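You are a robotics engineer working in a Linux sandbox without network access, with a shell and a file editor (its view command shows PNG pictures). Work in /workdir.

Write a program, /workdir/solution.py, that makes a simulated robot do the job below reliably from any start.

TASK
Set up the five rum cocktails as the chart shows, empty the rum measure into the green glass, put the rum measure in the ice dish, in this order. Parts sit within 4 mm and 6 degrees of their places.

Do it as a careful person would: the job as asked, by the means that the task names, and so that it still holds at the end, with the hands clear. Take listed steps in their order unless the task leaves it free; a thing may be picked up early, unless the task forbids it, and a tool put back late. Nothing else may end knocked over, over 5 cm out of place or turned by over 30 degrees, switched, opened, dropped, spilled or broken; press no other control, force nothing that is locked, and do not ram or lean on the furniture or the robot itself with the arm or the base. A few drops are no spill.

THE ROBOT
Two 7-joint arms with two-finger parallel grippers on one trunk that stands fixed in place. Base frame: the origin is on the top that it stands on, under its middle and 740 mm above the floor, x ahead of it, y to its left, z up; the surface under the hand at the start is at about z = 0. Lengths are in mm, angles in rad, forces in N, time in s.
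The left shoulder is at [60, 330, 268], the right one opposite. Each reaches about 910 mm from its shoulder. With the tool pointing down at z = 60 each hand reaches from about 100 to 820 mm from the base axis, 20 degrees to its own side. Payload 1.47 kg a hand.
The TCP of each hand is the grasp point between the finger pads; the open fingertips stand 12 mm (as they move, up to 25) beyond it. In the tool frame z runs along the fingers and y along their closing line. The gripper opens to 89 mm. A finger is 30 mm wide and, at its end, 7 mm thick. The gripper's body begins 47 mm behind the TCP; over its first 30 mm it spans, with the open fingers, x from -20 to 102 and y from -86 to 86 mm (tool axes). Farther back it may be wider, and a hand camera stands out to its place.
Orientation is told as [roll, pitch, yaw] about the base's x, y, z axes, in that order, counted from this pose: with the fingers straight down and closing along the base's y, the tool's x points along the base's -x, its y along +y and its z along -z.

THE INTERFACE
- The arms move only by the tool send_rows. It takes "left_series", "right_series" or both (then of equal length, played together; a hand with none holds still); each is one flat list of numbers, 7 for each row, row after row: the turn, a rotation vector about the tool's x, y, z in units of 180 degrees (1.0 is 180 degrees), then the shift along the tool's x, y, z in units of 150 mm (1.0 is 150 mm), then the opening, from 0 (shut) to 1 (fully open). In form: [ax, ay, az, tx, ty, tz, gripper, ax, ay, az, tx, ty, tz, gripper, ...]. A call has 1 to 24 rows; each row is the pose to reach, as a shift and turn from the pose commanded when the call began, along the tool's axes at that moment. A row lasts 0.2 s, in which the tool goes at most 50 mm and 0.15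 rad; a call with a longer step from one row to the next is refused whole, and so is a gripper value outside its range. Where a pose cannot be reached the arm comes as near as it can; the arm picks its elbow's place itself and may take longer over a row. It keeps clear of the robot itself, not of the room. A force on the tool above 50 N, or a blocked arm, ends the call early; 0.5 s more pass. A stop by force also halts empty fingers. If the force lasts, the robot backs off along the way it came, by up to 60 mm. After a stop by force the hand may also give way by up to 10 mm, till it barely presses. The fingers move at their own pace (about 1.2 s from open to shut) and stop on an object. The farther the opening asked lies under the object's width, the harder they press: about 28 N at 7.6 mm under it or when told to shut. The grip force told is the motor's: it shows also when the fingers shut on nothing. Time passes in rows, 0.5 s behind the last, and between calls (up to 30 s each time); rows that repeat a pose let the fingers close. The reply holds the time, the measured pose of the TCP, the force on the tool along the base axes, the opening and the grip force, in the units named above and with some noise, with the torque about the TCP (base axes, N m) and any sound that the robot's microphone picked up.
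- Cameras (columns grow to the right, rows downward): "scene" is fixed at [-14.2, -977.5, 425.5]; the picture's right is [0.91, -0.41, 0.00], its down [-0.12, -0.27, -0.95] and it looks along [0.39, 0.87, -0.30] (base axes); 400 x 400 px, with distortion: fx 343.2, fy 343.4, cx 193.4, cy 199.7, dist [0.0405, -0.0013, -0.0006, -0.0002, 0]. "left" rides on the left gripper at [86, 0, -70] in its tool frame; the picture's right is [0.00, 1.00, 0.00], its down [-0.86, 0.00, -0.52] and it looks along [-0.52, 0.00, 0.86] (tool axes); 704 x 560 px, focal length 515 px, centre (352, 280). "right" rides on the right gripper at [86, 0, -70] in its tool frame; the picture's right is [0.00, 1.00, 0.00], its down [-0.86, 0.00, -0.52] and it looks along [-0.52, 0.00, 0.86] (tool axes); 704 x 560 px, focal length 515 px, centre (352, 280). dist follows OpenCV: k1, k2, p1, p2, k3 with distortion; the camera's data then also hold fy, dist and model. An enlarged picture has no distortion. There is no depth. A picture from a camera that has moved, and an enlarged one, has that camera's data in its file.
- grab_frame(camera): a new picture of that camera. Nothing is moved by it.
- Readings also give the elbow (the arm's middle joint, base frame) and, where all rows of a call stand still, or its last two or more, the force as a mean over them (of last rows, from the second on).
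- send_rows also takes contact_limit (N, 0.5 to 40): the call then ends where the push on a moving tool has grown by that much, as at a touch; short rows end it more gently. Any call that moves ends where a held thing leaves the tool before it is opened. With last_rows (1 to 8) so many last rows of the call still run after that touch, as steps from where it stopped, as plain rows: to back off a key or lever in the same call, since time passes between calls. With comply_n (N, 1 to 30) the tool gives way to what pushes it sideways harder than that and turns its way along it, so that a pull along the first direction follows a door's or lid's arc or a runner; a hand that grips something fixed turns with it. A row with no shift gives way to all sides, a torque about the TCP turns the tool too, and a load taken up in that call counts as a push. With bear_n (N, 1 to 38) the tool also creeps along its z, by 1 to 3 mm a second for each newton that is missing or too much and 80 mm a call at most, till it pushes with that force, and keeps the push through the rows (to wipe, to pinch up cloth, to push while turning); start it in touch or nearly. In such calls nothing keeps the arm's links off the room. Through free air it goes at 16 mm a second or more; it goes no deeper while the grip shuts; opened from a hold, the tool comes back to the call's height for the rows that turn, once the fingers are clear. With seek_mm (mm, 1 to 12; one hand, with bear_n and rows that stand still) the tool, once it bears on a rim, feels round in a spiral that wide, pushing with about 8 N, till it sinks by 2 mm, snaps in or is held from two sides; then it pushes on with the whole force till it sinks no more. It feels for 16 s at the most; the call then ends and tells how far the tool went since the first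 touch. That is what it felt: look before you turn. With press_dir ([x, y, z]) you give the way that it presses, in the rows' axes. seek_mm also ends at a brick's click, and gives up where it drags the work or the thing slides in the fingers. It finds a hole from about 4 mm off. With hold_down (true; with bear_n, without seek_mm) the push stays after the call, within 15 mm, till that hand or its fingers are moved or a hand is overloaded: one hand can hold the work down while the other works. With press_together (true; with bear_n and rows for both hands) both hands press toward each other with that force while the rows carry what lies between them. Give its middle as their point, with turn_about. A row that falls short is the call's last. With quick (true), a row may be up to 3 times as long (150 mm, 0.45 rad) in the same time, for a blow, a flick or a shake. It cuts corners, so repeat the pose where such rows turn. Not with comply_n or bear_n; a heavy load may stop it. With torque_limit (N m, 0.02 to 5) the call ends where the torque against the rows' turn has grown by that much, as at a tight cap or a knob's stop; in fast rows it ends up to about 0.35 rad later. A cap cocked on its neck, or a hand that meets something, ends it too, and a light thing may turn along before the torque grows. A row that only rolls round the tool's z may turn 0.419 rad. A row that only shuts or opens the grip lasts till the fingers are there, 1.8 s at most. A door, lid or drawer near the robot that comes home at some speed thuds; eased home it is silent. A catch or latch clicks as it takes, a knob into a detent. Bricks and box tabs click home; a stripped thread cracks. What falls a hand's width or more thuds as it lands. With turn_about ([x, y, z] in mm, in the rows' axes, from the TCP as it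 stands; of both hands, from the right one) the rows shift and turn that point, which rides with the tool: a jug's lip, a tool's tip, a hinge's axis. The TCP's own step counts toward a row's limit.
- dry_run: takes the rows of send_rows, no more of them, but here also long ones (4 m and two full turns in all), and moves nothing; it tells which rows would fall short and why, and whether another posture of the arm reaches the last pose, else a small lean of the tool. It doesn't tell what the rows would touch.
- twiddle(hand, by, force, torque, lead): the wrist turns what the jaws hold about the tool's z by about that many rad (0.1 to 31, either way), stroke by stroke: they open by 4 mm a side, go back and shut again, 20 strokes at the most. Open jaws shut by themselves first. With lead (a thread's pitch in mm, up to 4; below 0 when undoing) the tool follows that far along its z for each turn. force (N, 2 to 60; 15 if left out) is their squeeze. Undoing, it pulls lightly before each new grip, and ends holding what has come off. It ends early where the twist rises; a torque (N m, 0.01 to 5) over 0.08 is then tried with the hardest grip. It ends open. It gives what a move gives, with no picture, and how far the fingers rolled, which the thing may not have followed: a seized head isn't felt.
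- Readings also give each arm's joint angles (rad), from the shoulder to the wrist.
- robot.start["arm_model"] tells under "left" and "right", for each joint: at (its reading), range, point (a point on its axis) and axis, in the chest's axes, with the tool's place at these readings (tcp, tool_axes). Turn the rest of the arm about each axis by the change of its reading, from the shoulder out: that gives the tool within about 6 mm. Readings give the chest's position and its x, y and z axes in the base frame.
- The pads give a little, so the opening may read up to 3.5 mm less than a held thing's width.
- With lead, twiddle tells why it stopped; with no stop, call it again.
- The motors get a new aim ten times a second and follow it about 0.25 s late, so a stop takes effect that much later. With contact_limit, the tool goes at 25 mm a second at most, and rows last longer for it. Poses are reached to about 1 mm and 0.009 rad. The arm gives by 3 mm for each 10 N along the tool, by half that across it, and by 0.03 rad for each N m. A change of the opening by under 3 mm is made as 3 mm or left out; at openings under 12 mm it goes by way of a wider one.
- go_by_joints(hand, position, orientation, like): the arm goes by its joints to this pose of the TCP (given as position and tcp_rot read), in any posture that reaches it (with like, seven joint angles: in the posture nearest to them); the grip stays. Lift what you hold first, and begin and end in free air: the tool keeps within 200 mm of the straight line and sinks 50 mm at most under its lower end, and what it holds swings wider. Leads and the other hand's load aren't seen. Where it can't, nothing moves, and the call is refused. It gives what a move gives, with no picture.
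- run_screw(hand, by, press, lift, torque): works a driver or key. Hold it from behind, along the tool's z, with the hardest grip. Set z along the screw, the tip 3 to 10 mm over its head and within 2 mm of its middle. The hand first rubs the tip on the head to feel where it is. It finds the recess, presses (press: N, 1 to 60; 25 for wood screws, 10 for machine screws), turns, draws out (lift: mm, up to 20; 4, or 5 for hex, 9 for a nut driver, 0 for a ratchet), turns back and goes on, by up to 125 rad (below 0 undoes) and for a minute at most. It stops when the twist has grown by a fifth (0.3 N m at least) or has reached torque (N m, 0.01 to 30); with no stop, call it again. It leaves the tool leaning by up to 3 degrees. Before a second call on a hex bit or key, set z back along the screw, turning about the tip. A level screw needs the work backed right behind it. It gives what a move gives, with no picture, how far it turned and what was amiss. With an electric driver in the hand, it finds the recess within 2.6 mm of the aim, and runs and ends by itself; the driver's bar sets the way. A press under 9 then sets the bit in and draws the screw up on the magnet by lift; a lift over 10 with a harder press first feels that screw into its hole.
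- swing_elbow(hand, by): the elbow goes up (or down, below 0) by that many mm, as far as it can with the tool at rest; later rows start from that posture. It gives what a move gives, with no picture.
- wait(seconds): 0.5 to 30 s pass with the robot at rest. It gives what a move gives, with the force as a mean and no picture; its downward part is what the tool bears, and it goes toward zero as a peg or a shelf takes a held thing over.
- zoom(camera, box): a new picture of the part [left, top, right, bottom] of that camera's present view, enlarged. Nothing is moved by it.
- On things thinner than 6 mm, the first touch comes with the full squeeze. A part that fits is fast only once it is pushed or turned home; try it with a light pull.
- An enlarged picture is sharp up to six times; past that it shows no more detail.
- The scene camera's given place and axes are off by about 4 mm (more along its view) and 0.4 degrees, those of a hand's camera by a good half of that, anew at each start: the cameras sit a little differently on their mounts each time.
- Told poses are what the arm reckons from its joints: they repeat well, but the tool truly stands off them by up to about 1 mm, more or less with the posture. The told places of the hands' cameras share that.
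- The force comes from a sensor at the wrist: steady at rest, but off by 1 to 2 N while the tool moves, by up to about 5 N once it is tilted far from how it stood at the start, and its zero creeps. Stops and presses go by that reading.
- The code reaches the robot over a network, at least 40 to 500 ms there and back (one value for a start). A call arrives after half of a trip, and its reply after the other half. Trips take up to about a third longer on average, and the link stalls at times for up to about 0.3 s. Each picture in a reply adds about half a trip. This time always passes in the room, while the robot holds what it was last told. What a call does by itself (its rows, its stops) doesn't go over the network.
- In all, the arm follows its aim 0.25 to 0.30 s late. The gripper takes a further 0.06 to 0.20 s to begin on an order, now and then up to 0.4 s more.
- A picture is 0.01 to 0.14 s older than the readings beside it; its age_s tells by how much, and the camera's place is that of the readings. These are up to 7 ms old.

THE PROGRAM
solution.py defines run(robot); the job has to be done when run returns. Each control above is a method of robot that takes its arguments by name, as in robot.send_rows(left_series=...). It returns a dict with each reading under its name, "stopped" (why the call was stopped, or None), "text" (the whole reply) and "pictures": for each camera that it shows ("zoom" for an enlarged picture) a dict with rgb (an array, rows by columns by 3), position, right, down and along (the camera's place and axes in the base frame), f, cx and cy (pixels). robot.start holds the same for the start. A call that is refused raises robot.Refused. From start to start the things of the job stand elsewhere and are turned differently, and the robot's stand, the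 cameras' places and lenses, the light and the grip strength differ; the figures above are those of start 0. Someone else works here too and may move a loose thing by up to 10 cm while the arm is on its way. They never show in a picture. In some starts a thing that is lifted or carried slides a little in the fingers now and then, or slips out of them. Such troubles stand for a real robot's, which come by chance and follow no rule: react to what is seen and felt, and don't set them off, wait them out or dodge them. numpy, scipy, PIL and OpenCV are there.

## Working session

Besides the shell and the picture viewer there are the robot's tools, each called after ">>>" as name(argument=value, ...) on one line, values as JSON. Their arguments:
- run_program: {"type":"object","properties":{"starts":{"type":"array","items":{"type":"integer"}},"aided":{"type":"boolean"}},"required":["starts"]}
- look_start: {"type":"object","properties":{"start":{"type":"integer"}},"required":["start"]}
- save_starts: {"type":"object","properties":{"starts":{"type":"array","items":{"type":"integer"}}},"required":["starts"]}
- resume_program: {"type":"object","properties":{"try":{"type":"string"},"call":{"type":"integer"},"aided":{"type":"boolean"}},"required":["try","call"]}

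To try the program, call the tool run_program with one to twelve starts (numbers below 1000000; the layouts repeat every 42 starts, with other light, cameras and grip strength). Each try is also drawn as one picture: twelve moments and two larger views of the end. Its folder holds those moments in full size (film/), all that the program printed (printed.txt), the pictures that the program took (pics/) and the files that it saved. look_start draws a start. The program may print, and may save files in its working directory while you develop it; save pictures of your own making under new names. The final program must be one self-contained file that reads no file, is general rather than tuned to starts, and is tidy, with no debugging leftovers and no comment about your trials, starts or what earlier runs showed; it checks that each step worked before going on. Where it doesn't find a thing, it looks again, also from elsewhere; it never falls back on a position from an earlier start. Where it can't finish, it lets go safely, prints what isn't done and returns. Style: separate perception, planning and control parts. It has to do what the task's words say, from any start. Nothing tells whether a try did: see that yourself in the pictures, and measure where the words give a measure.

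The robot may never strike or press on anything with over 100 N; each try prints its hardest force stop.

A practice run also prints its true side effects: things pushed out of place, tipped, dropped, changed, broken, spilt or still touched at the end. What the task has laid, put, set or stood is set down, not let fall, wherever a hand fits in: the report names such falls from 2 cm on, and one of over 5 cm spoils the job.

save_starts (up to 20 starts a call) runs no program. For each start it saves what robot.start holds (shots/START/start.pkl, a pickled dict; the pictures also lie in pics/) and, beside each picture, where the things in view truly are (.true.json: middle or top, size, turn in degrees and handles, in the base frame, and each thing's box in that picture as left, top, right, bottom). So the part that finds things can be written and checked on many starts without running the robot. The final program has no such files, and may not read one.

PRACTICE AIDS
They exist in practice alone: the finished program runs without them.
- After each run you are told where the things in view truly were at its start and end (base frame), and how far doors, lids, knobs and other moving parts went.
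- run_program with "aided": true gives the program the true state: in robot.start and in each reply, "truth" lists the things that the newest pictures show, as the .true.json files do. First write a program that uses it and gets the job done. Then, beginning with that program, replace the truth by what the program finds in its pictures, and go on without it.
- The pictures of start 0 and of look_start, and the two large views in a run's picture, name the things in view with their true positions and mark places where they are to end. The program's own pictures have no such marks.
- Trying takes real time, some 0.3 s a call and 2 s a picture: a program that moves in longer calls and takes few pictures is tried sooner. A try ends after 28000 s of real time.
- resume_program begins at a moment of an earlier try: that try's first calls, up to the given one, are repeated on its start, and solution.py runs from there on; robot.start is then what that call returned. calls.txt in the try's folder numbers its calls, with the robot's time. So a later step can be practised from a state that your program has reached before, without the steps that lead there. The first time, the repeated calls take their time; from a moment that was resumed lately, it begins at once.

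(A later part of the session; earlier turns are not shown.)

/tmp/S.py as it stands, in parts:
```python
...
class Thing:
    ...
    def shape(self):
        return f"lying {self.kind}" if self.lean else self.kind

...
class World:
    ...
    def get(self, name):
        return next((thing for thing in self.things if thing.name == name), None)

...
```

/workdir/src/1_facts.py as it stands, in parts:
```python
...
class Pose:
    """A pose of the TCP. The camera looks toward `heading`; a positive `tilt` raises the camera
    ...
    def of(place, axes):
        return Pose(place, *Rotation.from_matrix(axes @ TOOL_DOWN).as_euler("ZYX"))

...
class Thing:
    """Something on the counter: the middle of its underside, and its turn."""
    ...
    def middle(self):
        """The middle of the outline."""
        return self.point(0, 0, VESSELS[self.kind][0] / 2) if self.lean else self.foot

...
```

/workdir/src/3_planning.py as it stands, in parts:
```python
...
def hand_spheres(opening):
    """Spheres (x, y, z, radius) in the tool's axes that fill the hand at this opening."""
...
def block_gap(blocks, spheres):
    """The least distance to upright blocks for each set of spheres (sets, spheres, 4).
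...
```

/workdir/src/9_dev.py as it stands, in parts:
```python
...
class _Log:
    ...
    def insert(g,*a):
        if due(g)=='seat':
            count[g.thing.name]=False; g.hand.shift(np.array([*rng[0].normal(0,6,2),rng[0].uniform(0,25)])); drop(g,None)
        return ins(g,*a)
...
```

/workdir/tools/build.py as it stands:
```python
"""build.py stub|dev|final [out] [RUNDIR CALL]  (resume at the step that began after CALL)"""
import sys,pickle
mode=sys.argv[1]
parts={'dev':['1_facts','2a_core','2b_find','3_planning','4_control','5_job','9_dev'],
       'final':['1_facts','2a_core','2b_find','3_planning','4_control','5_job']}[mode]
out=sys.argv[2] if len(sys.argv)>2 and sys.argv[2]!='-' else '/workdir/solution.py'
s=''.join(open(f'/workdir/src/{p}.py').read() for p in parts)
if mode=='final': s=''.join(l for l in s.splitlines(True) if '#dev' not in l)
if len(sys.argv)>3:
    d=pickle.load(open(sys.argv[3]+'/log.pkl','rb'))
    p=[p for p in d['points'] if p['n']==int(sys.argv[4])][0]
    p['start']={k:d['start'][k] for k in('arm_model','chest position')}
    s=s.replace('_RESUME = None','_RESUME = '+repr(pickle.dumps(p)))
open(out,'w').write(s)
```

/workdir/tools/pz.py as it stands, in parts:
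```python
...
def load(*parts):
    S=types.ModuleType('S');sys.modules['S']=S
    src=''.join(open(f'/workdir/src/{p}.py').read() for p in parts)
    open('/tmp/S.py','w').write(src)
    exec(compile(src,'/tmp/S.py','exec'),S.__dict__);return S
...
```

View /tmp/o.png

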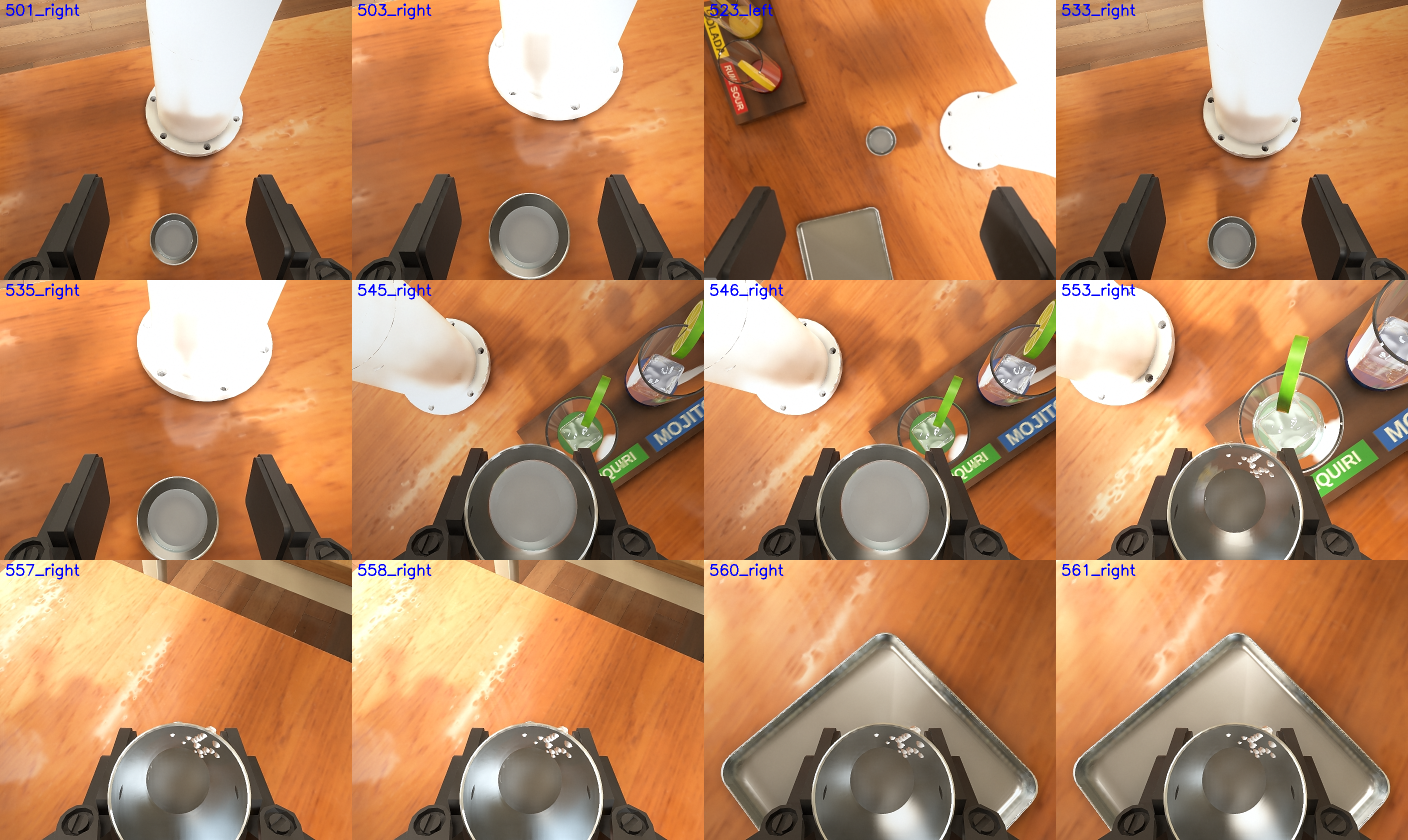

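View /workdir/runs/057_start412/film.png

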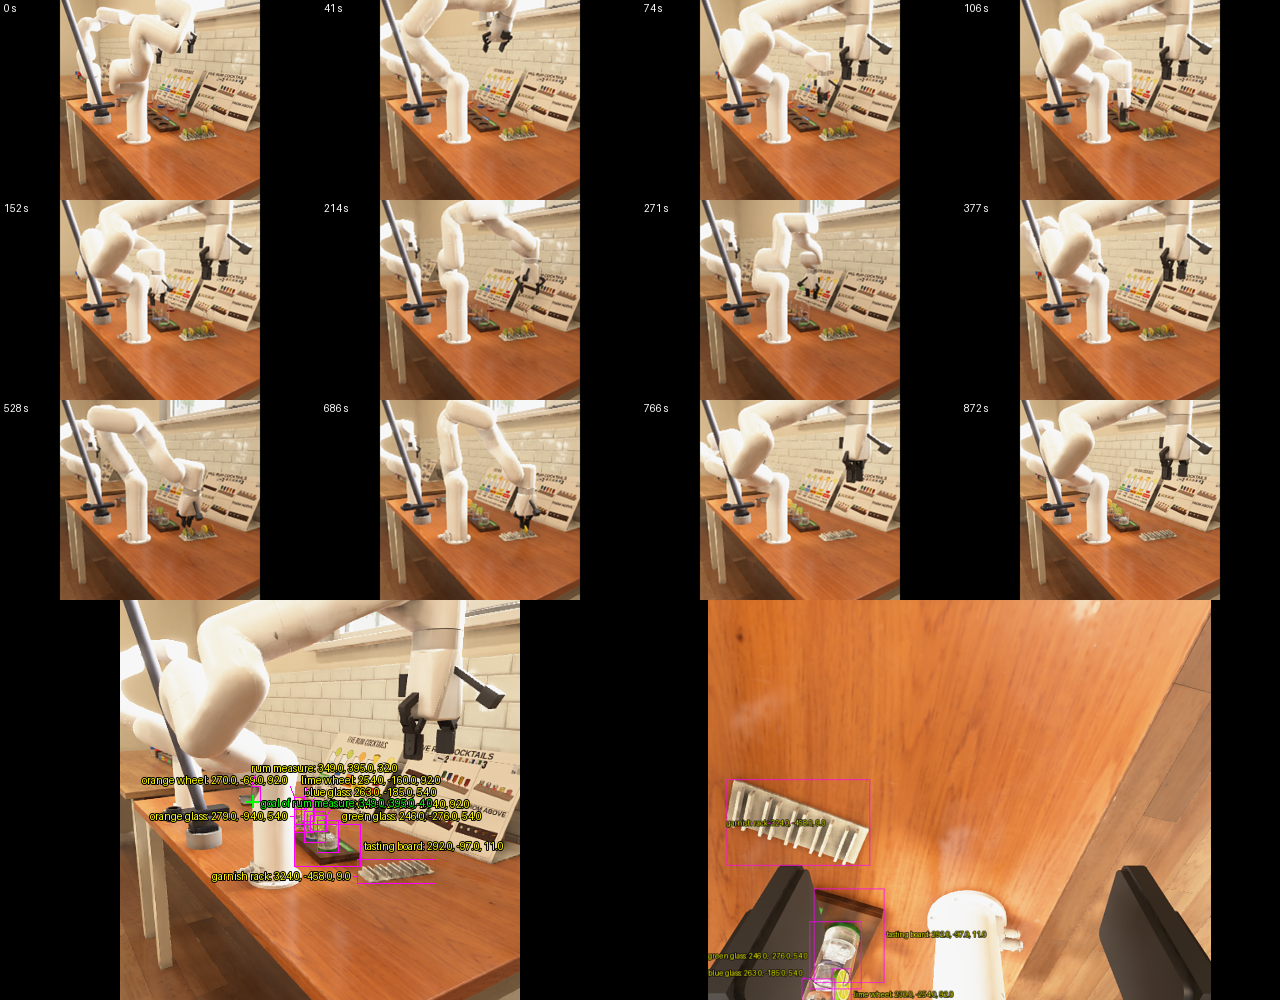

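```bash
cd /workdir && sed -n 1,135p src/3_planning.py; sed -n 305,322p src/3_planning.py; python3 tools/build.py dev
```

```text
# ======================================================================================
# Planning
# ======================================================================================

CARRY_HEIGHT = 190.0  # of the TCP; what hangs from the hand then clears every garnish
ANY_HEADING = tuple(np.radians(np.arange(0, 360, 15)))
RIGHTING_TILTS = (1.1, 0.95, 1.25, 0.8, 1.4, -0.8, -0.65)  # these can stand a lying vessel up
POUR_PATH = (  # the tip in degrees, and how far the lip is inside and above the glass's rim
    (22, 11, 42), (32, 12, 30), (45, 13, 20),
    (60, 14, 16), (75, 15, 14), (90, 17, 14), (105, 20, 14),
)


class Arm:
    """The kinematics of one arm, for judging poses before the robot is asked about them."""

    def __init__(self, model, chest):
        self.rest = np.array(model["at"])
        self.low, self.high = np.array(model["range"]).T
        self.low[[3, 5]] = 0.72, 0.3  # the elbow is not to stretch, nor the wrist to flip over
        self.points = np.array(model["point"]) + chest
        self.axes = np.array(model["axis"])
        self.tcp = np.array(model["tcp"]) + chest
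        self.tool = np.array(model["tool_axes"]).T
        self.shoulder = self.points[0]
        self.swing_sense, self.roll_sense = np.sign(self.axes[[0, 6], 2])

    def azimuth(self, place):
        return np.arctan2(place[1] - self.shoulder[1], place[0] - self.shoulder[0])

    def twist(self, pose):
        """The heading against the arm's own direction: 0 in the middle of the wrist's range."""
        return wrap(pose.heading - self.azimuth(pose.place) - np.pi)

    def forward(self, joints):
        """Joint points, joint axes, TCP and tool axes for many postures at once."""
        turn, shift = np.tile(np.eye(3), (len(joints), 1, 1)), np.zeros((len(joints), 3))
        points, axes = [], []
        for point, axis, angles in zip(self.points, self.axes, (joints - self.rest).T):
            points.append(turn @ point + shift)
            axes.append(turn @ axis)
            turn = turn @ Rotation.from_rotvec(angles[:, None] * axis).as_matrix()
            shift = points[-1] - turn @ point
        return np.stack(points, 1), np.stack(axes, 1), turn @ self.tcp + shift, turn @ self.tool

    def postures(self, poses):
        """Elbow-up postures for the poses, and how much room (rad) each leaves to the limits."""
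        places, tools = np.array([p.place for p in poses]), np.array([p.axes for p in poses])
        joints = np.tile([0.0, -0.2, 0.0, 1.9, 0.0, 1.4, 0.0], (len(poses), 1))
        joints[:, 0] = [self.swing_sense * self.azimuth(place) for place in places]
        joints[:, 6] = [self.roll_sense * self.twist(pose) for pose in poses]
        for step in range(36):
            points, axes, tcp, tool = self.forward(joints)
            turn = Rotation.from_matrix(tools @ tool.transpose(0, 2, 1)).as_rotvec()
            error = np.hstack([(places - tcp) / 300, turn])[..., None]
            jacobian = np.concatenate([np.cross(axes, tcp[:, None] - points) / 300, axes], 2)
            inverse = jacobian @ np.linalg.inv(
                jacobian.transpose(0, 2, 1) @ jacobian + 1e-3 * np.eye(6))
            pull = (joints * [0, 0, -0.4, 0, -0.1, 0, 0])[..., None] * (step < 28)
            change = (inverse @ (error - jacobian.transpose(0, 2, 1) @ pull) + pull)[..., 0]
            joints += change / np.maximum(1, np.abs(change).max(1, keepdims=True) / 0.3)
        slack = np.minimum(joints - self.low, self.high - joints).min(1)
        return joints, np.where(np.abs(error).max((1, 2)) < 0.01, slack, -1.0)

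    def elbow_height(self, pose):
        return self.forward(self.postures([pose])[0])[0][0, 3, 2]

    def link_spheres(self, joints):
        """Spheres (x, y, z, radius) along the forearm and the wrist."""
        points = self.forward(joints)[0]
        elbow, wrist, flange = points[:, 3], points[:, 5], points[:, 6]
        middles = [wrist + (elbow - wrist) * share for share in (0, 0.2, 0.4, 0.7)]
        middles = np.stack(middles + [(wrist + flange) / 2], 1)
        return np.concatenate([middles, np.full(middles.shape[:2] + (1,), 55.0)], 2)


def hand_spheres(opening):
    """Spheres (x, y, z, radius) in the tool's axes that fill the hand at this opening."""
    tip, half = tip_reach(opening), opening / 2
    spheres = [(90, 0, -81, 19), (58, 0, -106, 9), (0, 0, -180, 42), (0, 0, -225, 48)]
    for side in (-1, 1):
        spheres += [(x, side * (half + 3.5), tip - 3.5, 3.5) for x in (-12, 0, 12)]
        spheres += [(x, side * (half + 6.5), tip - back, 6.5)
                    for x in (-9, 9) for back in (16, 27, 38)]
        spheres += [(0, side * (half + 12), tip - 48, 11), (0, side * (half + 26), tip - 60, 9),
                    (0, side * (half * 0.8 + 43), tip - 76, 10)]
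        spheres += [(0, side * 27, -70, 27), (0, side * 20, -102, 33), (0, side * 14, -132, 37)]
    return np.array(spheres, float)


def spheres_at(poses, spheres):
    middles = np.array([spheres[:, :3] @ pose.axes.T + pose.place for pose in poses])
    return np.concatenate([middles, np.broadcast_to(spheres[:, 3:], (*middles.shape[:2], 1))], 2)


def block_gap(blocks, spheres):
    """The least distance to upright blocks for each set of spheres (sets, spheres, 4).

    A block is x, y, yaw, half length, half width, corner radius and the height of its top.
    """
    x, y, yaw, half_x, half_y, corner, top = np.reshape(blocks, (-1, 7)).T
    dx, dy, z = spheres[..., :1] - x, spheres[..., 1:2] - y, spheres[..., 2:3]
    out_x = np.abs(dx * np.cos(yaw) + dy * np.sin(yaw)) - half_x
    out_y = np.abs(dy * np.cos(yaw) - dx * np.sin(yaw)) - half_y
    aside = np.hypot(np.maximum(out_x, 0), np.maximum(out_y, 0)) - corner
    gaps = np.where((aside > 0) & (z > top), np.hypot(aside, z - top), np.maximum(aside, z - top))
    return (gaps - spheres[..., 3:]).min((1, 2), initial=1000.0)


def trunk_gap(arm, spheres, own_radius):
    """The gap to the middle post and the arms' columns, with the margins that the robot keeps."""
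    x, y, _ = arm.shoulder
    return block_gap([(x, y, 0, 0, 0, own_radius, 330), (x, -y, 0, 0, 0, 97, 350),
                      (0, 0, 0, 0, 0, 60, 110), (-20, 0, 0, 0, 0, own_radius - 35, 800)], spheres)


class Room:
    """What must not be touched: the things on the counter, the counter and the charts."""

    def __init__(self, world, without=()):
        self.blocks = [(*thing.middle[:2], thing.yaw, *thing.outline) for thing in world.things
                       if thing not in without]
        self.failed_grips = world.failed_grips
        # The charts lean back from behind everything that stands on the counter.
        self.chart_foot = max([CHART_FOOT] + [
            thing.middle[0] + (18 + 25 * abs(np.cos(thing.yaw)) if thing.lean else 35)
            for thing in world.things])

    def chart_gap(self, spheres):
        x, z, radius = spheres[..., 0], spheres[..., 2], spheres[..., 3]
        face = (self.chart_foot - x) * np.cos(CHART_LEAN) + z * np.sin(CHART_LEAN)
        return (np.maximum(face, z - CHART_HEIGHT) - radius).min(1)

        self.chances *= 1 - 0.8 * self.takes[nearest]


def pouring(foot, level, onward, glass):
    """Poses that tip the held measure toward `onward` over a glass, its lip coming down as it tips.

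    `foot` is the measure's, in the tool's axes; in the pose `level` it stands upright.
    """
    lip = foot + level.axes.T @ (MEASURE_RADIUS * onward + MEASURE_HEIGHT * UP)
    poses = []
    for tip, inside, above in POUR_PATH:
        turn = Rotation.from_rotvec(np.radians(tip) * np.cross(UP, onward)).as_matrix()
        spot = glass.foot + (inside - RIM_RADIUS) * onward + (GLASS_HEIGHT + above) * UP
        poses.append(Pose.of(spot, turn @ level.axes).bringing(lip, spot))
    return [poses[0].raised_to(max(CARRY_HEIGHT, poses[0].place[2]))] + poses


def ways_to_pour(arm, room, hold, tilt, glass):
```

>>> run_program(starts=[412], aided=true)

```text
start 412: the program ran to its end; ended at 830 s after 503 calls; force stops 0; side effects: none; picture: runs/058_start412/film.png
truly, at the start (base frame, mm): tasting board middle [292.0, -97.0, 11.0], turned 79.0 degrees; green glass middle [465.0, -158.0, 41.0], turned -127.0 degrees; ice block middle [311.0, 375.0, 20.0], turned -27.0 degrees; lime wheel middle [324.0, -458.0, 27.0], turned -102.0 degrees; blue glass middle [465.0, 85.0, 41.0], turned 161.0 degrees; lime wheel middle [258.0, -443.0, 27.0], turned -102.0 degrees; orange glass middle [447.0, 221.0, 41.0], turned -143.0 degrees; ice block middle [330.0, 433.0, 20.0], turned -13.0 degrees; orange wheel middle [391.0, -472.0, 33.0], turned -102.0 degrees; yellow glass middle [499.0, -348.0, 41.0], turned 118.0 degrees; pineapple wedge middle [291.0, -451.0, 27.0], turned -102.0 degrees; red glass middle [472.0, -28.0, 41.0], turned 1.0 degrees; lemon wheel middle [358.0, -465.0, 30.0], turned -102.0 degrees; rum measure middle [207.0, 264.0, 28.0], turned 171.0 degrees; recipe chart middle [644.0, 122.0, 133.0], turned -92.0 degrees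; garnish rack middle [324.0, -458.0, 9.0], turned -102.0 degrees
truly, at the end (base frame, mm): tasting board middle [292.0, -97.0, 11.0], turned 79.0 degrees; green glass middle [246.0, -277.0, 54.0], turned -170.0 degrees; ice block middle [281.0, -95.0, 43.0], turned -51.0 degrees; lime wheel middle [238.0, -251.0, 92.0], turned 109.0 degrees; blue glass middle [263.0, -186.0, 54.0], turned -109.0 degrees; lime wheel middle [254.0, -160.0, 92.0], turned 109.0 degrees; orange glass middle [280.0, -94.0, 54.0], turned -158.0 degrees; ice block middle [262.0, -184.0, 43.0], turned -77.0 degrees; orange wheel middle [271.0, -69.0, 92.0], turned 109.0 degrees; yellow glass middle [297.0, -4.0, 54.0], turned -33.0 degrees; red glass middle [314.0, 86.0, 54.0], turned -119.0 degrees; rum measure middle [350.0, 394.0, 32.0], turned 123.0 degrees; garnish rack middle [325.0, -458.0, 9.0], turned -102.0 degrees
[40] Trouble: the green glass is not where it was.
[503] All done.
```

```bash
cd /workdir && cat > solution.py <<'E'
def run(robot):
    s=robot.start
    print({k:s[k] for k in s if k.startswith('right') and 'joint' not in k})
    for c in ('right','scene'):
        r=robot.grab_frame(camera=c)
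        T=r['truth'];T=T['things'] if isinstance(T,dict) else T
        print([(t['name'],t.get('centre'),t['yaw'],t.get('tilt')) for t in T if any(w in t['name'] for w in('lime','green','measure'))])
    robot.zoom(camera='scene',box=[160,200,260,300])
    print(robot.wait(seconds=1)['right_contact_force'])
E
sed -n 485,502p runs/057_start412/calls.txt; grep -n "class Grasp" -A75 src/4_control.py
```

```text
485 794.0 s send_rows
486 797.7 s send_rows
487 799.7 s send_rows
488 801.7 s send_rows
489 804.4 s send_rows
490 805.2 s dry_run
491 809.7 s send_rows
492 814.2 s send_rows
493 814.4 s grab_frame
494 814.9 s grab_frame
495 815.2 s dry_run
496 817.1 s send_rows
497 822.0 s send_rows
498 826.9 s send_rows
499 830.6 s wait
500 835.0 s send_rows
501 835.1 s grab_frame
502 837.0 s send_rows
233:class Grasp:
234-    """A thing in a hand, or about to be."""
235-
236-    def __init__(self, hand, plan):
237-        self.hand, self.thing, self.hold, self.tilt = hand, plan.thing, plan.hold, plan.tilt
238-        self.foot = plan.hold.foot(plan.tilt)  # of the thing, in the tool's axes
239-        self.ways = list(plan.ways)  # for each stage that is to come
240-
241-    @property
242-    def axes(self):
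243-        """The thing's axes in the tool's."""
244-        return self.hold.axes(self.tilt)
245-
246-    def pose_for(self, foot, yaw=None):
247-        """The pose near the present one in which the thing stands upright with its foot here."""
248-        heading = self.hand.pose.heading
249-        if yaw is not None:
250-            heading += wrap(yaw - heading, self.hold.turns[1])
251-        return aimed(heading, self.tilt).bringing(self.foot, foot)
252-
253-    def pose_on(self, thing):
254-        """The pose near the present one that holds the thing where and as this one is."""
255-        if thing.lean:
256-            return self.hold.over_lying(thing, self.tilt).bringing(self.foot, thing.foot)
257-        return self.pose_for(thing.foot, thing.yaw)
258-
259-    def height_over(self, point):
260-        return self.hand.in_base(self.foot)[2] - point[2]
261-
262-    def look(self):
263-        """A view that leaves out the held thing."""
264-        view = self.hand.look()
265-        body = self.foot + body_of(self.thing) @ self.axes.T
266-        view.hide(self.hand.place + body @ self.hand.axes.T)
267-        return view
268-
269-    def inspect(self, full=False):
270-        """Look at a held glass or measure, and take note if it has slid in the fingers."""
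271-        if self.thing.kind not in FLOORS or self.tilt < -1.0 or self.hold.roll:
272-            return None  # there is no view into a mouth
273-        view = self.hand.look()
274-        fit = held_fit(view, self.thing.kind, self.foot, self.axes, full)
275-        foot = self.hand.in_tool(fit.origin) * [1, 0, 1]
276-        tilt = Pose.of(foot, fit.axes.T @ view.tool).tilt
277-        print("  held", self.axes.T @ (foot - self.foot), round(np.degrees(tilt - self.tilt), 1), f"s{fit.support:.2f}")  #dev
278-        slid = np.linalg.norm(foot - self.foot) > 3 or abs(tilt - self.tilt) > 0.04
279-        if slid and fit.support > 0.35:
280-            self.foot, self.tilt = foot, tilt
281-            print("  SLID")  #dev
282-        return view, fit
283-
284-    def move_to(self, foot):
285-        """Bring the thing's foot to a spot in the air. If it touches something, it has slid."""
286-        if self.hand.follow([self.pose_for(foot)], contact_limit=5):
287-            print("  BUMP", self.hand.in_base(self.foot) - foot)  #dev
288-            self.hand.shift(10 * UP)
289-            self.inspect()
290-
291-    def turn(self, by):
292-        """Turn the thing where it stands."""
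293-        pose = self.hand.pose
294-        turned = replace(pose, heading=pose.heading + by)
295-        foot = pose.place + pose.axes @ self.foot
296-        self.hand.follow([turned.bringing(self.foot, foot)], turn=0.03)
297-
298-    def close(self):
299-        """Go down round the thing and grip it. Returns whether it is in the fingers."""
300-        hand, thing, hold = self.hand, self.thing, self.hold
301-        if hand.lower(self.height_over(thing.foot), 4):
302-            return False
303-        hand.settle(self.foot, thing.foot, (1.0, 0.6, 0.7))
304-        for squeeze in hold.squeezes:
305-            hand.set_opening(squeeze)
306-            if hand.holds(hold.width):
307-                self.foot[[0, 2]] = hand.in_tool(thing.foot)[[0, 2]]
308-                return True
```

>>> resume_program(try="057_start412", call=498, aided=true)

```text
start 412: the program ran to its end; ended at 830 s after 4 calls; force stops 0; side effects: fl measure is still touched; picture: runs/059_start412/film.png
truly, at the start (base frame, mm): tasting board middle [292.0, -97.0, 11.0], turned 79.0 degrees; green glass middle [465.0, -158.0, 41.0], turned -127.0 degrees; ice block middle [311.0, 375.0, 20.0], turned -27.0 degrees; lime wheel middle [324.0, -458.0, 27.0], turned -102.0 degrees; blue glass middle [465.0, 85.0, 41.0], turned 161.0 degrees; lime wheel middle [258.0, -443.0, 27.0], turned -102.0 degrees; orange glass middle [447.0, 221.0, 41.0], turned -143.0 degrees; ice block middle [330.0, 433.0, 20.0], turned -13.0 degrees; orange wheel middle [391.0, -472.0, 33.0], turned -102.0 degrees; yellow glass middle [499.0, -348.0, 41.0], turned 118.0 degrees; pineapple wedge middle [291.0, -451.0, 27.0], turned -102.0 degrees; red glass middle [472.0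, -28.0, 41.0], turned 1.0 degrees; lemon wheel middle [358.0, -465.0, 30.0], turned -102.0 degrees; rum measure middle [207.0, 264.0, 28.0], turned 171.0 degrees; recipe chart middle [644.0, 122.0, 133.0], turned -92.0 degrees; garnish rack middle [324.0, -458.0, 9.0], turned -102.0 degrees
truly, at the end (base frame, mm): tasting board middle [292.0, -97.0, 11.0], turned 79.0 degrees; green glass middle [246.0, -276.0, 54.0], turned -112.0 degrees; lime wheel middle [230.0, -254.0, 92.0], turned 118.0 degrees; blue glass middle [263.0, -185.0, 54.0], turned 132.0 degrees; lime wheel middle [254.0, -160.0, 92.0], turned 109.0 degrees; orange glass middle [279.0, -94.0, 54.0], turned -158.0 degrees; orange wheel middle [270.0, -69.0, 92.0], turned 109.0 degrees; yellow glass middle [297.0, -4.0, 54.0], turned -32.0 degrees; red glass middle [313.0, 85.0, 54.0], turned 15.0 degrees; rum measure middle [251.0, -304.0, 148.0], turned -161.0 degrees; garnish rack middle [324.0, -458.0, 9.0], turned -102.0 degrees; leaflet middle [658.0, -330.0, 133.0], turned -88.0 degrees
{'right_position': [251.4, -299.9, 150.2], 'right_tcp_rot': [-0.77, -0.761, -0.904], 'right_contact_force': [0.4, -1.2, -1.6], 'right_moment': [-0.04, 0.07, -0.13], 'right_width': 40.9, 'right_finger_force': 14.1, 'right_elbow': [76.9, -309.0, 564.0]}
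[('green glass', [246.0, -276.0, 54.0], -112.0, 0), ('lime wheel', [230.0, -254.0, 92.0], 118.0, 2), ('lime wheel', [254.0, -160.0, 92.0], 109.0, 2), ('rum measure', [251.0, -304.0, 148.0], -161.0, 96)]
[('green glass', [246.0, -276.0, 54.0], -112.0, 0), ('lime wheel', [230.0, -254.0, 92.0], 118.0, 2), ('lime wheel', [254.0, -160.0, 92.0], 109.0, 2), ('rum measure', [251.0, -304.0, 148.0], -161.0, 96)]
[0.5, -1.2, -1.6]
```

```bash
cd /workdir && ls runs/059_start412/pics/ | tail -20; python3 - <<'E'
import cv2,glob,numpy as np
P=sorted(glob.glob('/workdir/runs/059_start412/pics/*.png'))[-3:]
print(P)
ims=[cv2.imread(p) for p in P];ims=[cv2.resize(i,(int(i.shape[1]*560/i.shape[0]),560)) for i in ims]
cv2.imwrite('/tmp/o.png',np.hstack(ims))
E
```

```text
552_right.json
552_right.png
553_scene.json
553_scene.png
554_zoom.json
554_zoom.png
['/workdir/runs/059_start412/pics/552_right.png', '/workdir/runs/059_start412/pics/553_scene.png', '/workdir/runs/059_start412/pics/554_zoom.png']
```

View /tmp/o.png

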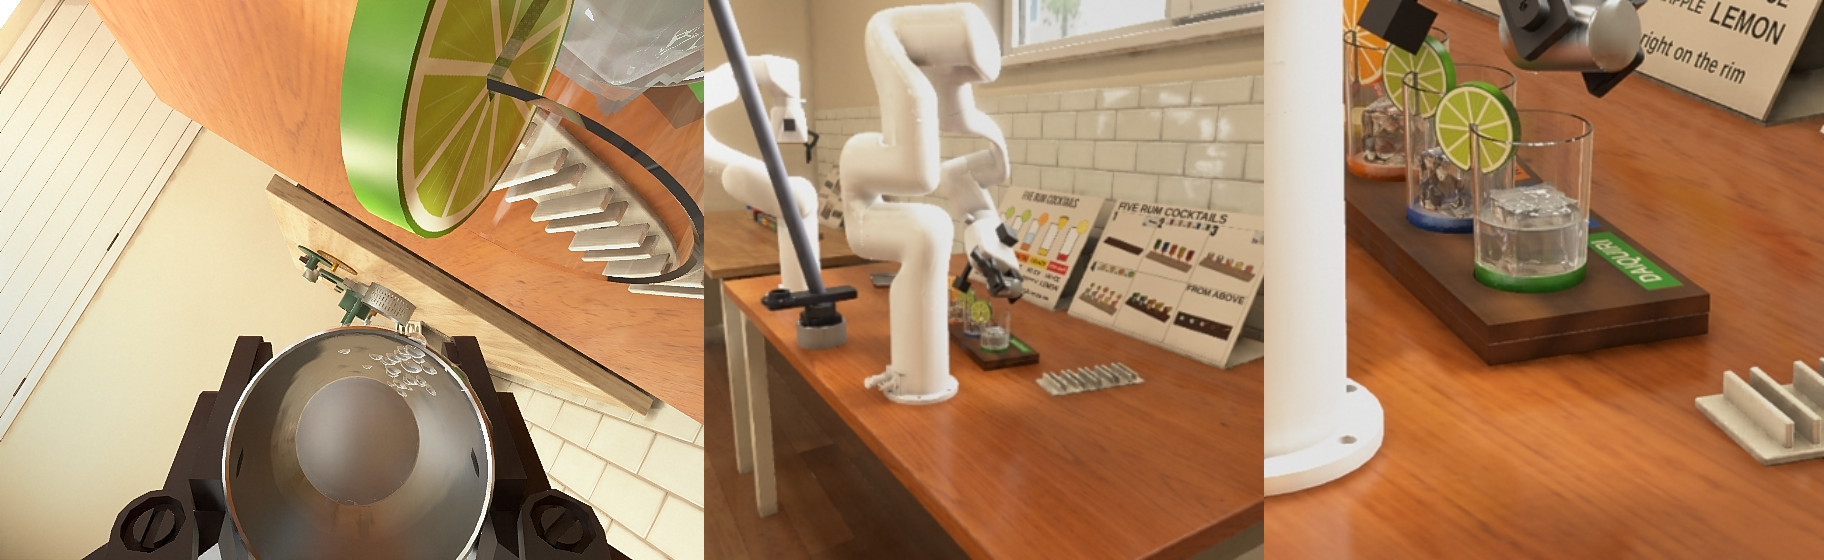

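>>> resume_program(try="057_start412", call=497, aided=true)

```text
start 412: the program ran to its end; ended at 825 s after 4 calls; force stops 0; side effects: fl measure is still touched; picture: runs/060_start412/film.png
truly, at the start (base frame, mm): tasting board middle [292.0, -97.0, 11.0], turned 79.0 degrees; green glass middle [465.0, -158.0, 41.0], turned -127.0 degrees; ice block middle [311.0, 375.0, 20.0], turned -27.0 degrees; lime wheel middle [324.0, -458.0, 27.0], turned -102.0 degrees; blue glass middle [465.0, 85.0, 41.0], turned 161.0 degrees; lime wheel middle [258.0, -443.0, 27.0], turned -102.0 degrees; orange glass middle [447.0, 221.0, 41.0], turned -143.0 degrees; ice block middle [330.0, 433.0, 20.0], turned -13.0 degrees; orange wheel middle [391.0, -472.0, 33.0], turned -102.0 degrees; yellow glass middle [499.0, -348.0, 41.0], turned 118.0 degrees; pineapple wedge middle [291.0, -451.0, 27.0], turned -102.0 degrees; red glass middle [472.0, -28.0, 41.0], turned 1.0 degrees; lemon wheel middle [358.0, -465.0, 30.0], turned -102.0 degrees; rum measure middle [207.0, 264.0, 28.0], turned 171.0 degrees; recipe chart middle [644.0, 122.0, 133.0], turned -92.0 degrees; garnish rack middle [324.0, -458.0, 9.0], turned -102.0 degrees
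truly, at the end (base frame, mm): tasting board middle [292.0, -97.0, 11.0], turned 79.0 degrees; green glass middle [246.0, -276.0, 54.0], turned -112.0 degrees; lime wheel middle [239.0, -250.0, 92.0], turned 109.0 degrees; blue glass middle [263.0, -185.0, 54.0], turned 132.0 degrees; ice block middle [247.0, -276.0, 43.0], turned -101.0 degrees; lime wheel middle [254.0, -160.0, 92.0], turned 109.0 degrees; orange glass middle [279.0, -94.0, 54.0], turned -158.0 degrees; orange wheel middle [270.0, -69.0, 92.0], turned 109.0 degrees; yellow glass middle [297.0, -4.0, 54.0], turned -32.0 degrees; red glass middle [313.0, 85.0, 54.0], turned 15.0 degrees; rum measure middle [254.0, -321.0, 129.0], turned 148.0 degrees; garnish rack middle [324.0, -458.0, 9.0], turned -102.0 degrees; leaflet middle [658.0, -330.0, 133.0], turned -88.0 degrees
{'right_position': [255.1, -318.7, 133.6], 'right_tcp_rot': [-0.491, -0.091, -1.026], 'right_contact_force': [-0.1, -0.5, -1.2], 'right_moment': [0.04, 0.0, -0.03], 'right_width': 40.9, 'right_finger_force': 14.5, 'right_elbow': [-6.1, -377.0, 555.0]}
[('green glass', [246.0, -276.0, 54.0], -112.0, 0), ('lime wheel', [239.0, -250.0, 92.0], 109.0, 2), ('lime wheel', [254.0, -160.0, 92.0], 109.0, 2), ('rum measure', [254.0, -321.0, 129.0], 148.0, 55)]
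[('green glass', [246.0, -276.0, 54.0], -112.0, 0), ('lime wheel', [239.0, -250.0, 92.0], 109.0, 2), ('lime wheel', [254.0, -160.0, 92.0], 109.0, 2), ('rum measure', [254.0, -321.0, 129.0], 148.0, 55)]
[-0.1, -0.4, -1.3]
```

```bash
cd /workdir && cat > /tmp/p412.py <<'E'
import sys;sys.path.insert(0,'/workdir/tools')
from pz import *
S=load('1_facts','2a_core','2b_find','3_planning')
R=S.Rotation
def tool(p,r): return np.array(p),R.from_euler('xyz',r).as_matrix()@S.TOOL_DOWN
A=tool([255.1,-318.7,133.6],[-0.491,-0.091,-1.026]);B=tool([251.4,-299.9,150.2],[-0.77,-0.761,-0.904])
def from_pic(path):
    j=json.load(open(path));ax=np.array([j['right'],j['down'],j['along']])
    cam=np.array([[0,1,0],[-np.cos(.544),0,-np.sin(.544)],[-np.sin(.544),0,np.cos(.544)]])
    T=ax.T@cam;return np.array(j['position'])-T@[86,0,-70],T
C=from_pic('/workdir/runs/057_start412/pics/553_right.json');D=from_pic('/workdir/runs/057_start412/pics/546_right.json');E=from_pic('/workdir/runs/057_start412/pics/535_right.json')
print('B by pic',from_pic('/workdir/runs/059_start412/pics/552_right.json')[0])
for n,(p,T) in zip(('pick','raised','22deg','497','498'),(E,D,C,A,B)):
    print(n,p,'z',T[:,2],'y',T[:,1],'cam',p+T@[86,0,-70],'tilt',S.Pose.of(p,T).tilt)
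rv=R.from_matrix(B[1]@C[1].T).as_rotvec();print('axis',rv/np.linalg.norm(rv),np.degrees(np.linalg.norm(rv)))
rv=R.from_matrix(A[1]@C[1].T).as_rotvec();print('axis',rv/np.linalg.norm(rv),np.degrees(np.linalg.norm(rv)))
for (p,T),m in((A,[254,-321,129]),(B,[251,-304,148])): print('measure middle in tool',T.T@(np.array(m)-p))
lime=S.Thing('lime',np.array([238.5,-250.5,70.]),np.radians(109));print(lime.outline)
sp=S.hand_spheres(41)
for s in np.linspace(0,1,6):
    T=R.from_rotvec(s*R.from_matrix(B[1]@A[1].T).as_rotvec()).as_matrix()@A[1];p=A[0]+s*(B[0]-A[0])
    m=sp[:,:3]@T.T+p
    g=[S.block_gap([(*lime.middle[:2],lime.yaw,*lime.outline)],np.array([[[*a,r]]]))[0] for a,r in zip(m,sp[:,3])]
    k=np.argsort(g)[:3];print(round(s,1),[(sp[i].round().tolist(),round(g[i],1)) for i in k])
E
python3 /tmp/p412.py; cat runs/059_start412/printed.txt | head -3; grep -n "def holds_for" -A45 src/3_planning.py; grep -n "^MEASURE" src/1_facts.py
```

```text
B by pic [ 251.25 -299.55  150.87]
pick [206.91 263.57  90.63] z [-0.79  0.21 -0.58] y [ 0.26  0.96 -0.  ] cam [213.7 262.  201.3] tilt 0.950481409959508
raised [ 254.58 -316.76  204.01] z [-0.51  0.32 -0.8 ] y [ 0.72  0.67 -0.2 ] cam [ 249.8 -281.1  308.9] tilt 0.6064107349382075
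22deg [ 256.51 -320.11  138.16] z [-0.51  0.31 -0.8 ] y [ 0.72  0.67 -0.2 ] cam [ 251.9 -284.   242.9] tilt 0.6038667087960707
497 [ 255.1 -318.7  133.6] z [-0.36 -0.31 -0.88] y [ 0.78  0.42 -0.47] cam [ 236.04 -223.55  187.26] tilt -0.09099999999999997
498 [ 251.4 -299.9  150.2] z [-0.24 -0.82 -0.52] y [ 0.86  0.07 -0.5 ] cam [ 229.74 -193.59  127.28] tilt -0.761
axis [-0.97 -0.23  0.  ] 82.87625599353333
axis [-0.97 -0.24  0.  ] 41.98368822287444
measure middle in tool [-0.97  0.34  5.16]
measure middle in tool [-0.64  0.49  4.6 ]
(22.0, 3.5, 0, np.float64(113.0))
0.0 [([9.0, 27.0, 8.0, 6.0], np.float64(31.0)), ([9.0, 27.0, -3.0, 6.0], np.float64(31.8)), ([12.0, 24.0, 20.0, 4.0], np.float64(32.8))]
0.2 [([9.0, 27.0, 8.0, 6.0], np.float64(30.3)), ([9.0, 27.0, -3.0, 6.0], np.float64(30.4)), ([12.0, 24.0, 20.0, 4.0], np.float64(33.5))]
0.4 [([9.0, 27.0, -3.0, 6.0], np.float64(29.4)), ([9.0, 27.0, 8.0, 6.0], np.float64(30.0)), ([9.0, 27.0, -14.0, 6.0], np.float64(32.1))]
0.6 [([9.0, 27.0, -3.0, 6.0], np.float64(28.9)), ([9.0, 27.0, 8.0, 6.0], np.float64(30.0)), ([9.0, 27.0, -14.0, 6.0], np.float64(31.1))]
0.8 [([9.0, 27.0, -3.0, 6.0], np.float64(28.8)), ([9.0, 27.0, 8.0, 6.0], np.float64(30.4)), ([9.0, 27.0, -14.0, 6.0], np.float64(30.5))]
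1.0 [([9.0, 27.0, -3.0, 6.0], np.float64(29.2)), ([9.0, 27.0, -14.0, 6.0], np.float64(30.5)), ([90.0, 0.0, -81.0, 19.0], np.float64(30.5))]
{'right_position': [251.4, -299.9, 150.2], 'right_tcp_rot': [-0.77, -0.761, -0.904], 'right_contact_force': [0.4, -1.2, -1.6], 'right_moment': [-0.04, 0.07, -0.13], 'right_width': 40.9, 'right_finger_force': 14.1, 'right_elbow': [76.9, -309.0, 564.0]}
[('green glass', [246.0, -276.0, 54.0], -112.0, 0), ('lime wheel', [230.0, -254.0, 92.0], 118.0, 2), ('lime wheel', [254.0, -160.0, 92.0], 109.0, 2), ('rum measure', [251.0, -304.0, 148.0], -161.0, 96)]
[('green glass', [246.0, -276.0, 54.0], -112.0, 0), ('lime wheel', [230.0, -254.0, 92.0], 118.0, 2), ('lime wheel', [254.0, -160.0, 92.0], 109.0, 2), ('rum measure', [251.0, -304.0, 148.0], -161.0, 96)]
213:def holds_for(shape, measure_empty=False):
214-    leans, steep = (0.0, 0.25, -0.25, 0.45, -0.45), (0.65, -0.65)
215-    if shape in FRUIT_SIZES:  # barely squeezed: fruit is soft
216-        hold = Hold(FRUIT_THICKNESS, 18.0, (6.3, 6.15, 6.0), FRUIT_SIZES[shape][1] - 14,
217-                    tip_reach(FRUIT_THICKNESS), (0, np.pi), leans)
218-        # Fingers that lean steeply take it higher up, or they would open against the glass's rim.
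219-        return [hold, replace(hold, height=hold.height + 2.5, tilts=steep, cost=steep[0])]
220-    if shape == "ice":  # by its top edge: the fingers do not fit into a glass with it
221-        return [Hold(ICE_SIDE, 46.0, (26.0,), ICE_SIDE - 7, tip_reach(ICE_SIDE), ANY_HEADING[::6],
222-                     leans + steep, 12.0)]
223-    if shape == "glass":
224-        return [Hold(57.0, 76.0, (50.0,), 62.0, 0.0, ANY_HEADING, (0.0, 0.3, 0.6, -0.3, 0.85))]
225-    if shape == "measure":  # to pour, the hand leans against the way that it will tip
226-        tilts = (0.45, 0.15, 0.75, -0.7) if measure_empty else (0.95, 1.1, 0.8, -0.65, -0.8)
227-        return [Hold(42.0, 66.0, (36.0,), 40.0, 0.0, ANY_HEADING, tilts)]
228-    return holds_for_lying(*VESSELS[shape.removeprefix("lying ")])
229-
230-
231:def holds_for_lying(length, radius, foot_radius):
232-    """A lying vessel may be hemmed in: then it is taken near an end, with the fingertips only,
233-    or by its two ends."""
234-    aslant, holds = (*RIGHTING_TILTS, 1.55, -1.55, -1.75, 1.75, -1.3, -1.95), []
235-    for cost, (shallow, share) in enumerate(product((False, True), (0.6, 0.3, 0.8))):
236-        width = 2 * (foot_radius + share * (radius - foot_radius))
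237-        depth = tip_reach(width) - (4.0 if shallow else width / 2 - 11.0)
238-        holds.append(Hold(width, width + 14, (width - 8,), share * length, depth, ANY_HEADING,
239-                          aslant, cost=0.3 * cost))
240-    for roll, spin in product((np.pi / 2, -np.pi / 2), (0, 0.3, -0.3, 0.6, -0.6)):
241-        holds.append(Hold(length, min(length + 14, FULL_OPENING), (length - 8,), length / 2,
242-                          tip_reach(length) + 3, (), (0.0,), cost=1 + abs(spin),
243-                          roll=roll, spin=spin - roll))
244-    return holds
245-
246-
247-def from_above(pose):
248-    """The poses on the way straight down to a pose."""
249-    return [pose.raised_to(max(CARRY_HEIGHT, pose.place[2] + 35)), pose.shifted(35 * UP), pose]
250-
251-
252-def ways_to(arm, room, hold, tilt, foot, yaw):
253-    """The ways down to where a thing held so has its foot here and is turned by yaw."""
254-    poses = [aimed(yaw + turn, tilt).bringing(hold.foot(tilt), foot) for turn in hold.turns]
255-    return rank(arm, room, [from_above(pose) for pose in poses], hold.opening)
256-
257-
258-def ways_onto(arm, room, hold, tilt, thing):
259-    """The ways down to a thing, be it standing or lying."""
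260-    if not thing.lean:
261-        return ways_to(arm, room, hold, tilt, thing.foot, thing.yaw)
262-    pose = hold.over_lying(thing, tilt).bringing(hold.foot(tilt), thing.foot)
263-    return rank(arm, room, [from_above(pose)], hold.opening)
264-
265-
266-def ways_to_look(arm, room, point, distance, tilt, headings):
267-    """The ways to hold the camera so that it has a point in the middle of its picture."""
268-    ahead = CAMERA_PLACE + distance * np.array([-np.sin(CAMERA_SLANT), 0, np.cos(CAMERA_SLANT)])
269-    poses = [aimed(heading, tilt).bringing(ahead, point) for heading in headings]
270-    return rank(arm, room, [[pose] for pose in poses if pose.place[2] > CARRY_HEIGHT], FULL_OPENING)
271-
272-
273-def hovering(pose, opening, top):
274-    """The pose straight over another one at which all of the hand is just clear of a height."""
275-    spheres = spheres_at([pose], hand_spheres(opening))[0]
276-    return pose.shifted((top + 12 - (spheres[:, 2] - spheres[:, 3]).min()) * UP)
43:MEASURE_HEIGHT, MEASURE_RADIUS, MEASURE_FOOT_RADIUS = 56.0, 21.5, 17.0
```

```bash
cd /workdir && cat > /tmp/limes.py <<'E'
import glob,pickle,numpy as np
from scipy.spatial.transform import Rotation as R
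wrap=lambda a,p=360:(a+p/2)%p-p/2
for run in sorted(glob.glob('/workdir/runs/0[345]*_start*')):
    try: d=pickle.load(open(run+'/log.pkl','rb'))
    except Exception: continue
    L=d['log'];idx=[i for i,e in enumerate(L) if any(s[0]=='pour' for s in e['stack'])]
    if not idx: continue
    def things(e):
        T=e.get('truth') or [];return T['things'] if isinstance(T,dict) else T
    def lime(rng):
        for i in rng:
            if L[i]['call']!='grab_frame': continue
            T=things(L[i]);g=[t for t in T if t['name']=='green glass']
            l=[t for t in T if t['name']=='lime wheel' and g and np.hypot(*np.subtract(t['centre'],g[0]['centre'])[:2])<40]
            if l: return l[0],g[0]
        return None,None
    w=[i for i in idx if L[i]['call']=='wait']
    if not w: continue
    a,g=lime(range(w[0],0,-1));b,_=lime(range(w[0],len(L)))
    if not(a and b): continue
    e=L[w[0]];first=[i for i in idx if L[i]['call']=='grab_frame'][0]
    side=list(L[first]['pics'])[0]
    rv=(R.from_euler('xyz',e[side+'_tcp_rot'])*R.from_euler('xyz',L[first][side+'_tcp_rot']).inv()).as_rotvec()
    onward=np.degrees(np.arctan2(-rv[0],rv[1]));bear=np.degrees(np.arctan2(*np.subtract(a['centre'],g['centre'])[1::-1]))
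    print(run.split('/')[-1],'rel %4.0f'%wrap(onward-bear),'z',round(e[side+'_position'][2]),'dyaw',wrap(b['yaw']-a['yaw'],180),'d',np.subtract(b['centre'],a['centre']))
E
python3 /tmp/limes.py | sort -k3 -n | awk '{print}' | cut -c1-80 | column -c 200
cat > solution.py <<'E'
import numpy as np
from scipy.spatial.transform import Rotation as R
def run(robot):
    D=np.diag([-1.,1,-1])
    s=robot.start
    p0=np.array(s['right_position']);T0=R.from_euler('xyz',s['right_tcp_rot']).as_matrix()@D
    p1=np.array([251.4,-299.9,150.2]);T1=R.from_euler('xyz',[-0.77,-0.761,-0.904]).as_matrix()@D
    rv=R.from_matrix(T1@T0.T).as_rotvec()
    lipw=np.array([246.,-276,0])+(20-27.9)*np.array([-.23,.97,0])+[0,0,124];lip=T1.T@(lipw-p1);lip0=p0+T0@lip
    def at(u):
        T=R.from_rotvec(u*rv).as_matrix()@T0;return lip0+u*(lipw-lip0)-T@lip,T
    N=24
    for k in range(0,N,3):
        p,T=at(k/N);rows=[]
        for j in (1,2,3):
            q,U=at((k+j)/N);rows+=[*(R.from_matrix(T.T@U).as_rotvec()/np.pi),*(T.T@(q-p)/150),36/89]
        r=robot.send_rows(right_series=[float(x) for x in rows])
        r=robot.grab_frame(camera='right')
        t=r['truth'];t=t['things'] if isinstance(t,dict) else t
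        print(k,r['right_position'],[(x['name'][:4],x.get('centre'),x['yaw'],x.get('tilt')) for x in t if 'measure' in x['name'] or ('lime' in x['name'] and x['centre'][1]<-200)])
        robot.zoom(camera='scene',box=[185,205,235,255])
E
```

```text
bash: column: command not found
Traceback (most recent call last):
  File "/tmp/limes.py", line 24, in <module>
    rv=(R.from_euler('xyz',e[side+'_tcp_rot'])*R.from_euler('xyz',L[first][side+'_tcp_rot']).inv()).as_rotvec()
                                                                  ~~~~~~~~^^^^^^^^^^^^^^^^^
KeyError: 'left_tcp_rot'
```

>>> resume_program(try="057_start412", call=497, aided=true)

```text
start 412: the program crashed; ended at 824 s after 2 calls; force stops 0; side effects: fl measure is still touched; picture: runs/061_start412/film.png
truly, at the start (base frame, mm): tasting board middle [292.0, -97.0, 11.0], turned 79.0 degrees; green glass middle [465.0, -158.0, 41.0], turned -127.0 degrees; ice block middle [311.0, 375.0, 20.0], turned -27.0 degrees; lime wheel middle [324.0, -458.0, 27.0], turned -102.0 degrees; blue glass middle [465.0, 85.0, 41.0], turned 161.0 degrees; lime wheel middle [258.0, -443.0, 27.0], turned -102.0 degrees; orange glass middle [447.0, 221.0, 41.0], turned -143.0 degrees; ice block middle [330.0, 433.0, 20.0], turned -13.0 degrees; orange wheel middle [391.0, -472.0, 33.0], turned -102.0 degrees; yellow glass middle [499.0, -348.0, 41.0], turned 118.0 degrees; pineapple wedge middle [291.0, -451.0, 27.0], turned -102.0 degrees; red glass middle [472.0, -28.0, 41.0], turned 1.0 degrees; lemon wheel middle [358.0, -465.0, 30.0], turned -102.0 degrees; rum measure middle [207.0, 264.0, 28.0], turned 171.0 degrees; recipe chart middle [644.0, 122.0, 133.0], turned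 -92.0 degrees; garnish rack middle [324.0, -458.0, 9.0], turned -102.0 degrees
truly, at the end (base frame, mm): tasting board middle [292.0, -97.0, 11.0], turned 79.0 degrees; green glass middle [246.0, -276.0, 54.0], turned -112.0 degrees; lime wheel middle [239.0, -250.0, 92.0], turned 109.0 degrees; blue glass middle [263.0, -185.0, 54.0], turned 132.0 degrees; lime wheel middle [254.0, -160.0, 92.0], turned 109.0 degrees; orange glass middle [279.0, -94.0, 54.0], turned -158.0 degrees; orange wheel middle [270.0, -69.0, 92.0], turned 109.0 degrees; red glass middle [313.0, 85.0, 54.0], turned 15.0 degrees; rum measure middle [255.0, -321.0, 132.0], turned 155.0 degrees; dish top [349.0, 395.0, 4.0], turned -18.0 degrees; garnish rack middle [324.0, -458.0, 9.0], turned -102.0 degrees; leaflet middle [658.0, -330.0, 133.0], turned -88.0 degrees
Traceback (most recent call last):
  File "solution.py", line 20, in run
    print(k,r['right_position'],[(x['name'][:4],x.get('centre'),x['yaw'],x.get('tilt')) for x in t if 'measure' in x['name'] or ('lime' in x['name'] and x['centre'][1]<-200)])
            ~^^^^^^^^^^^^^^^^^^
KeyError: 'right_position'
```

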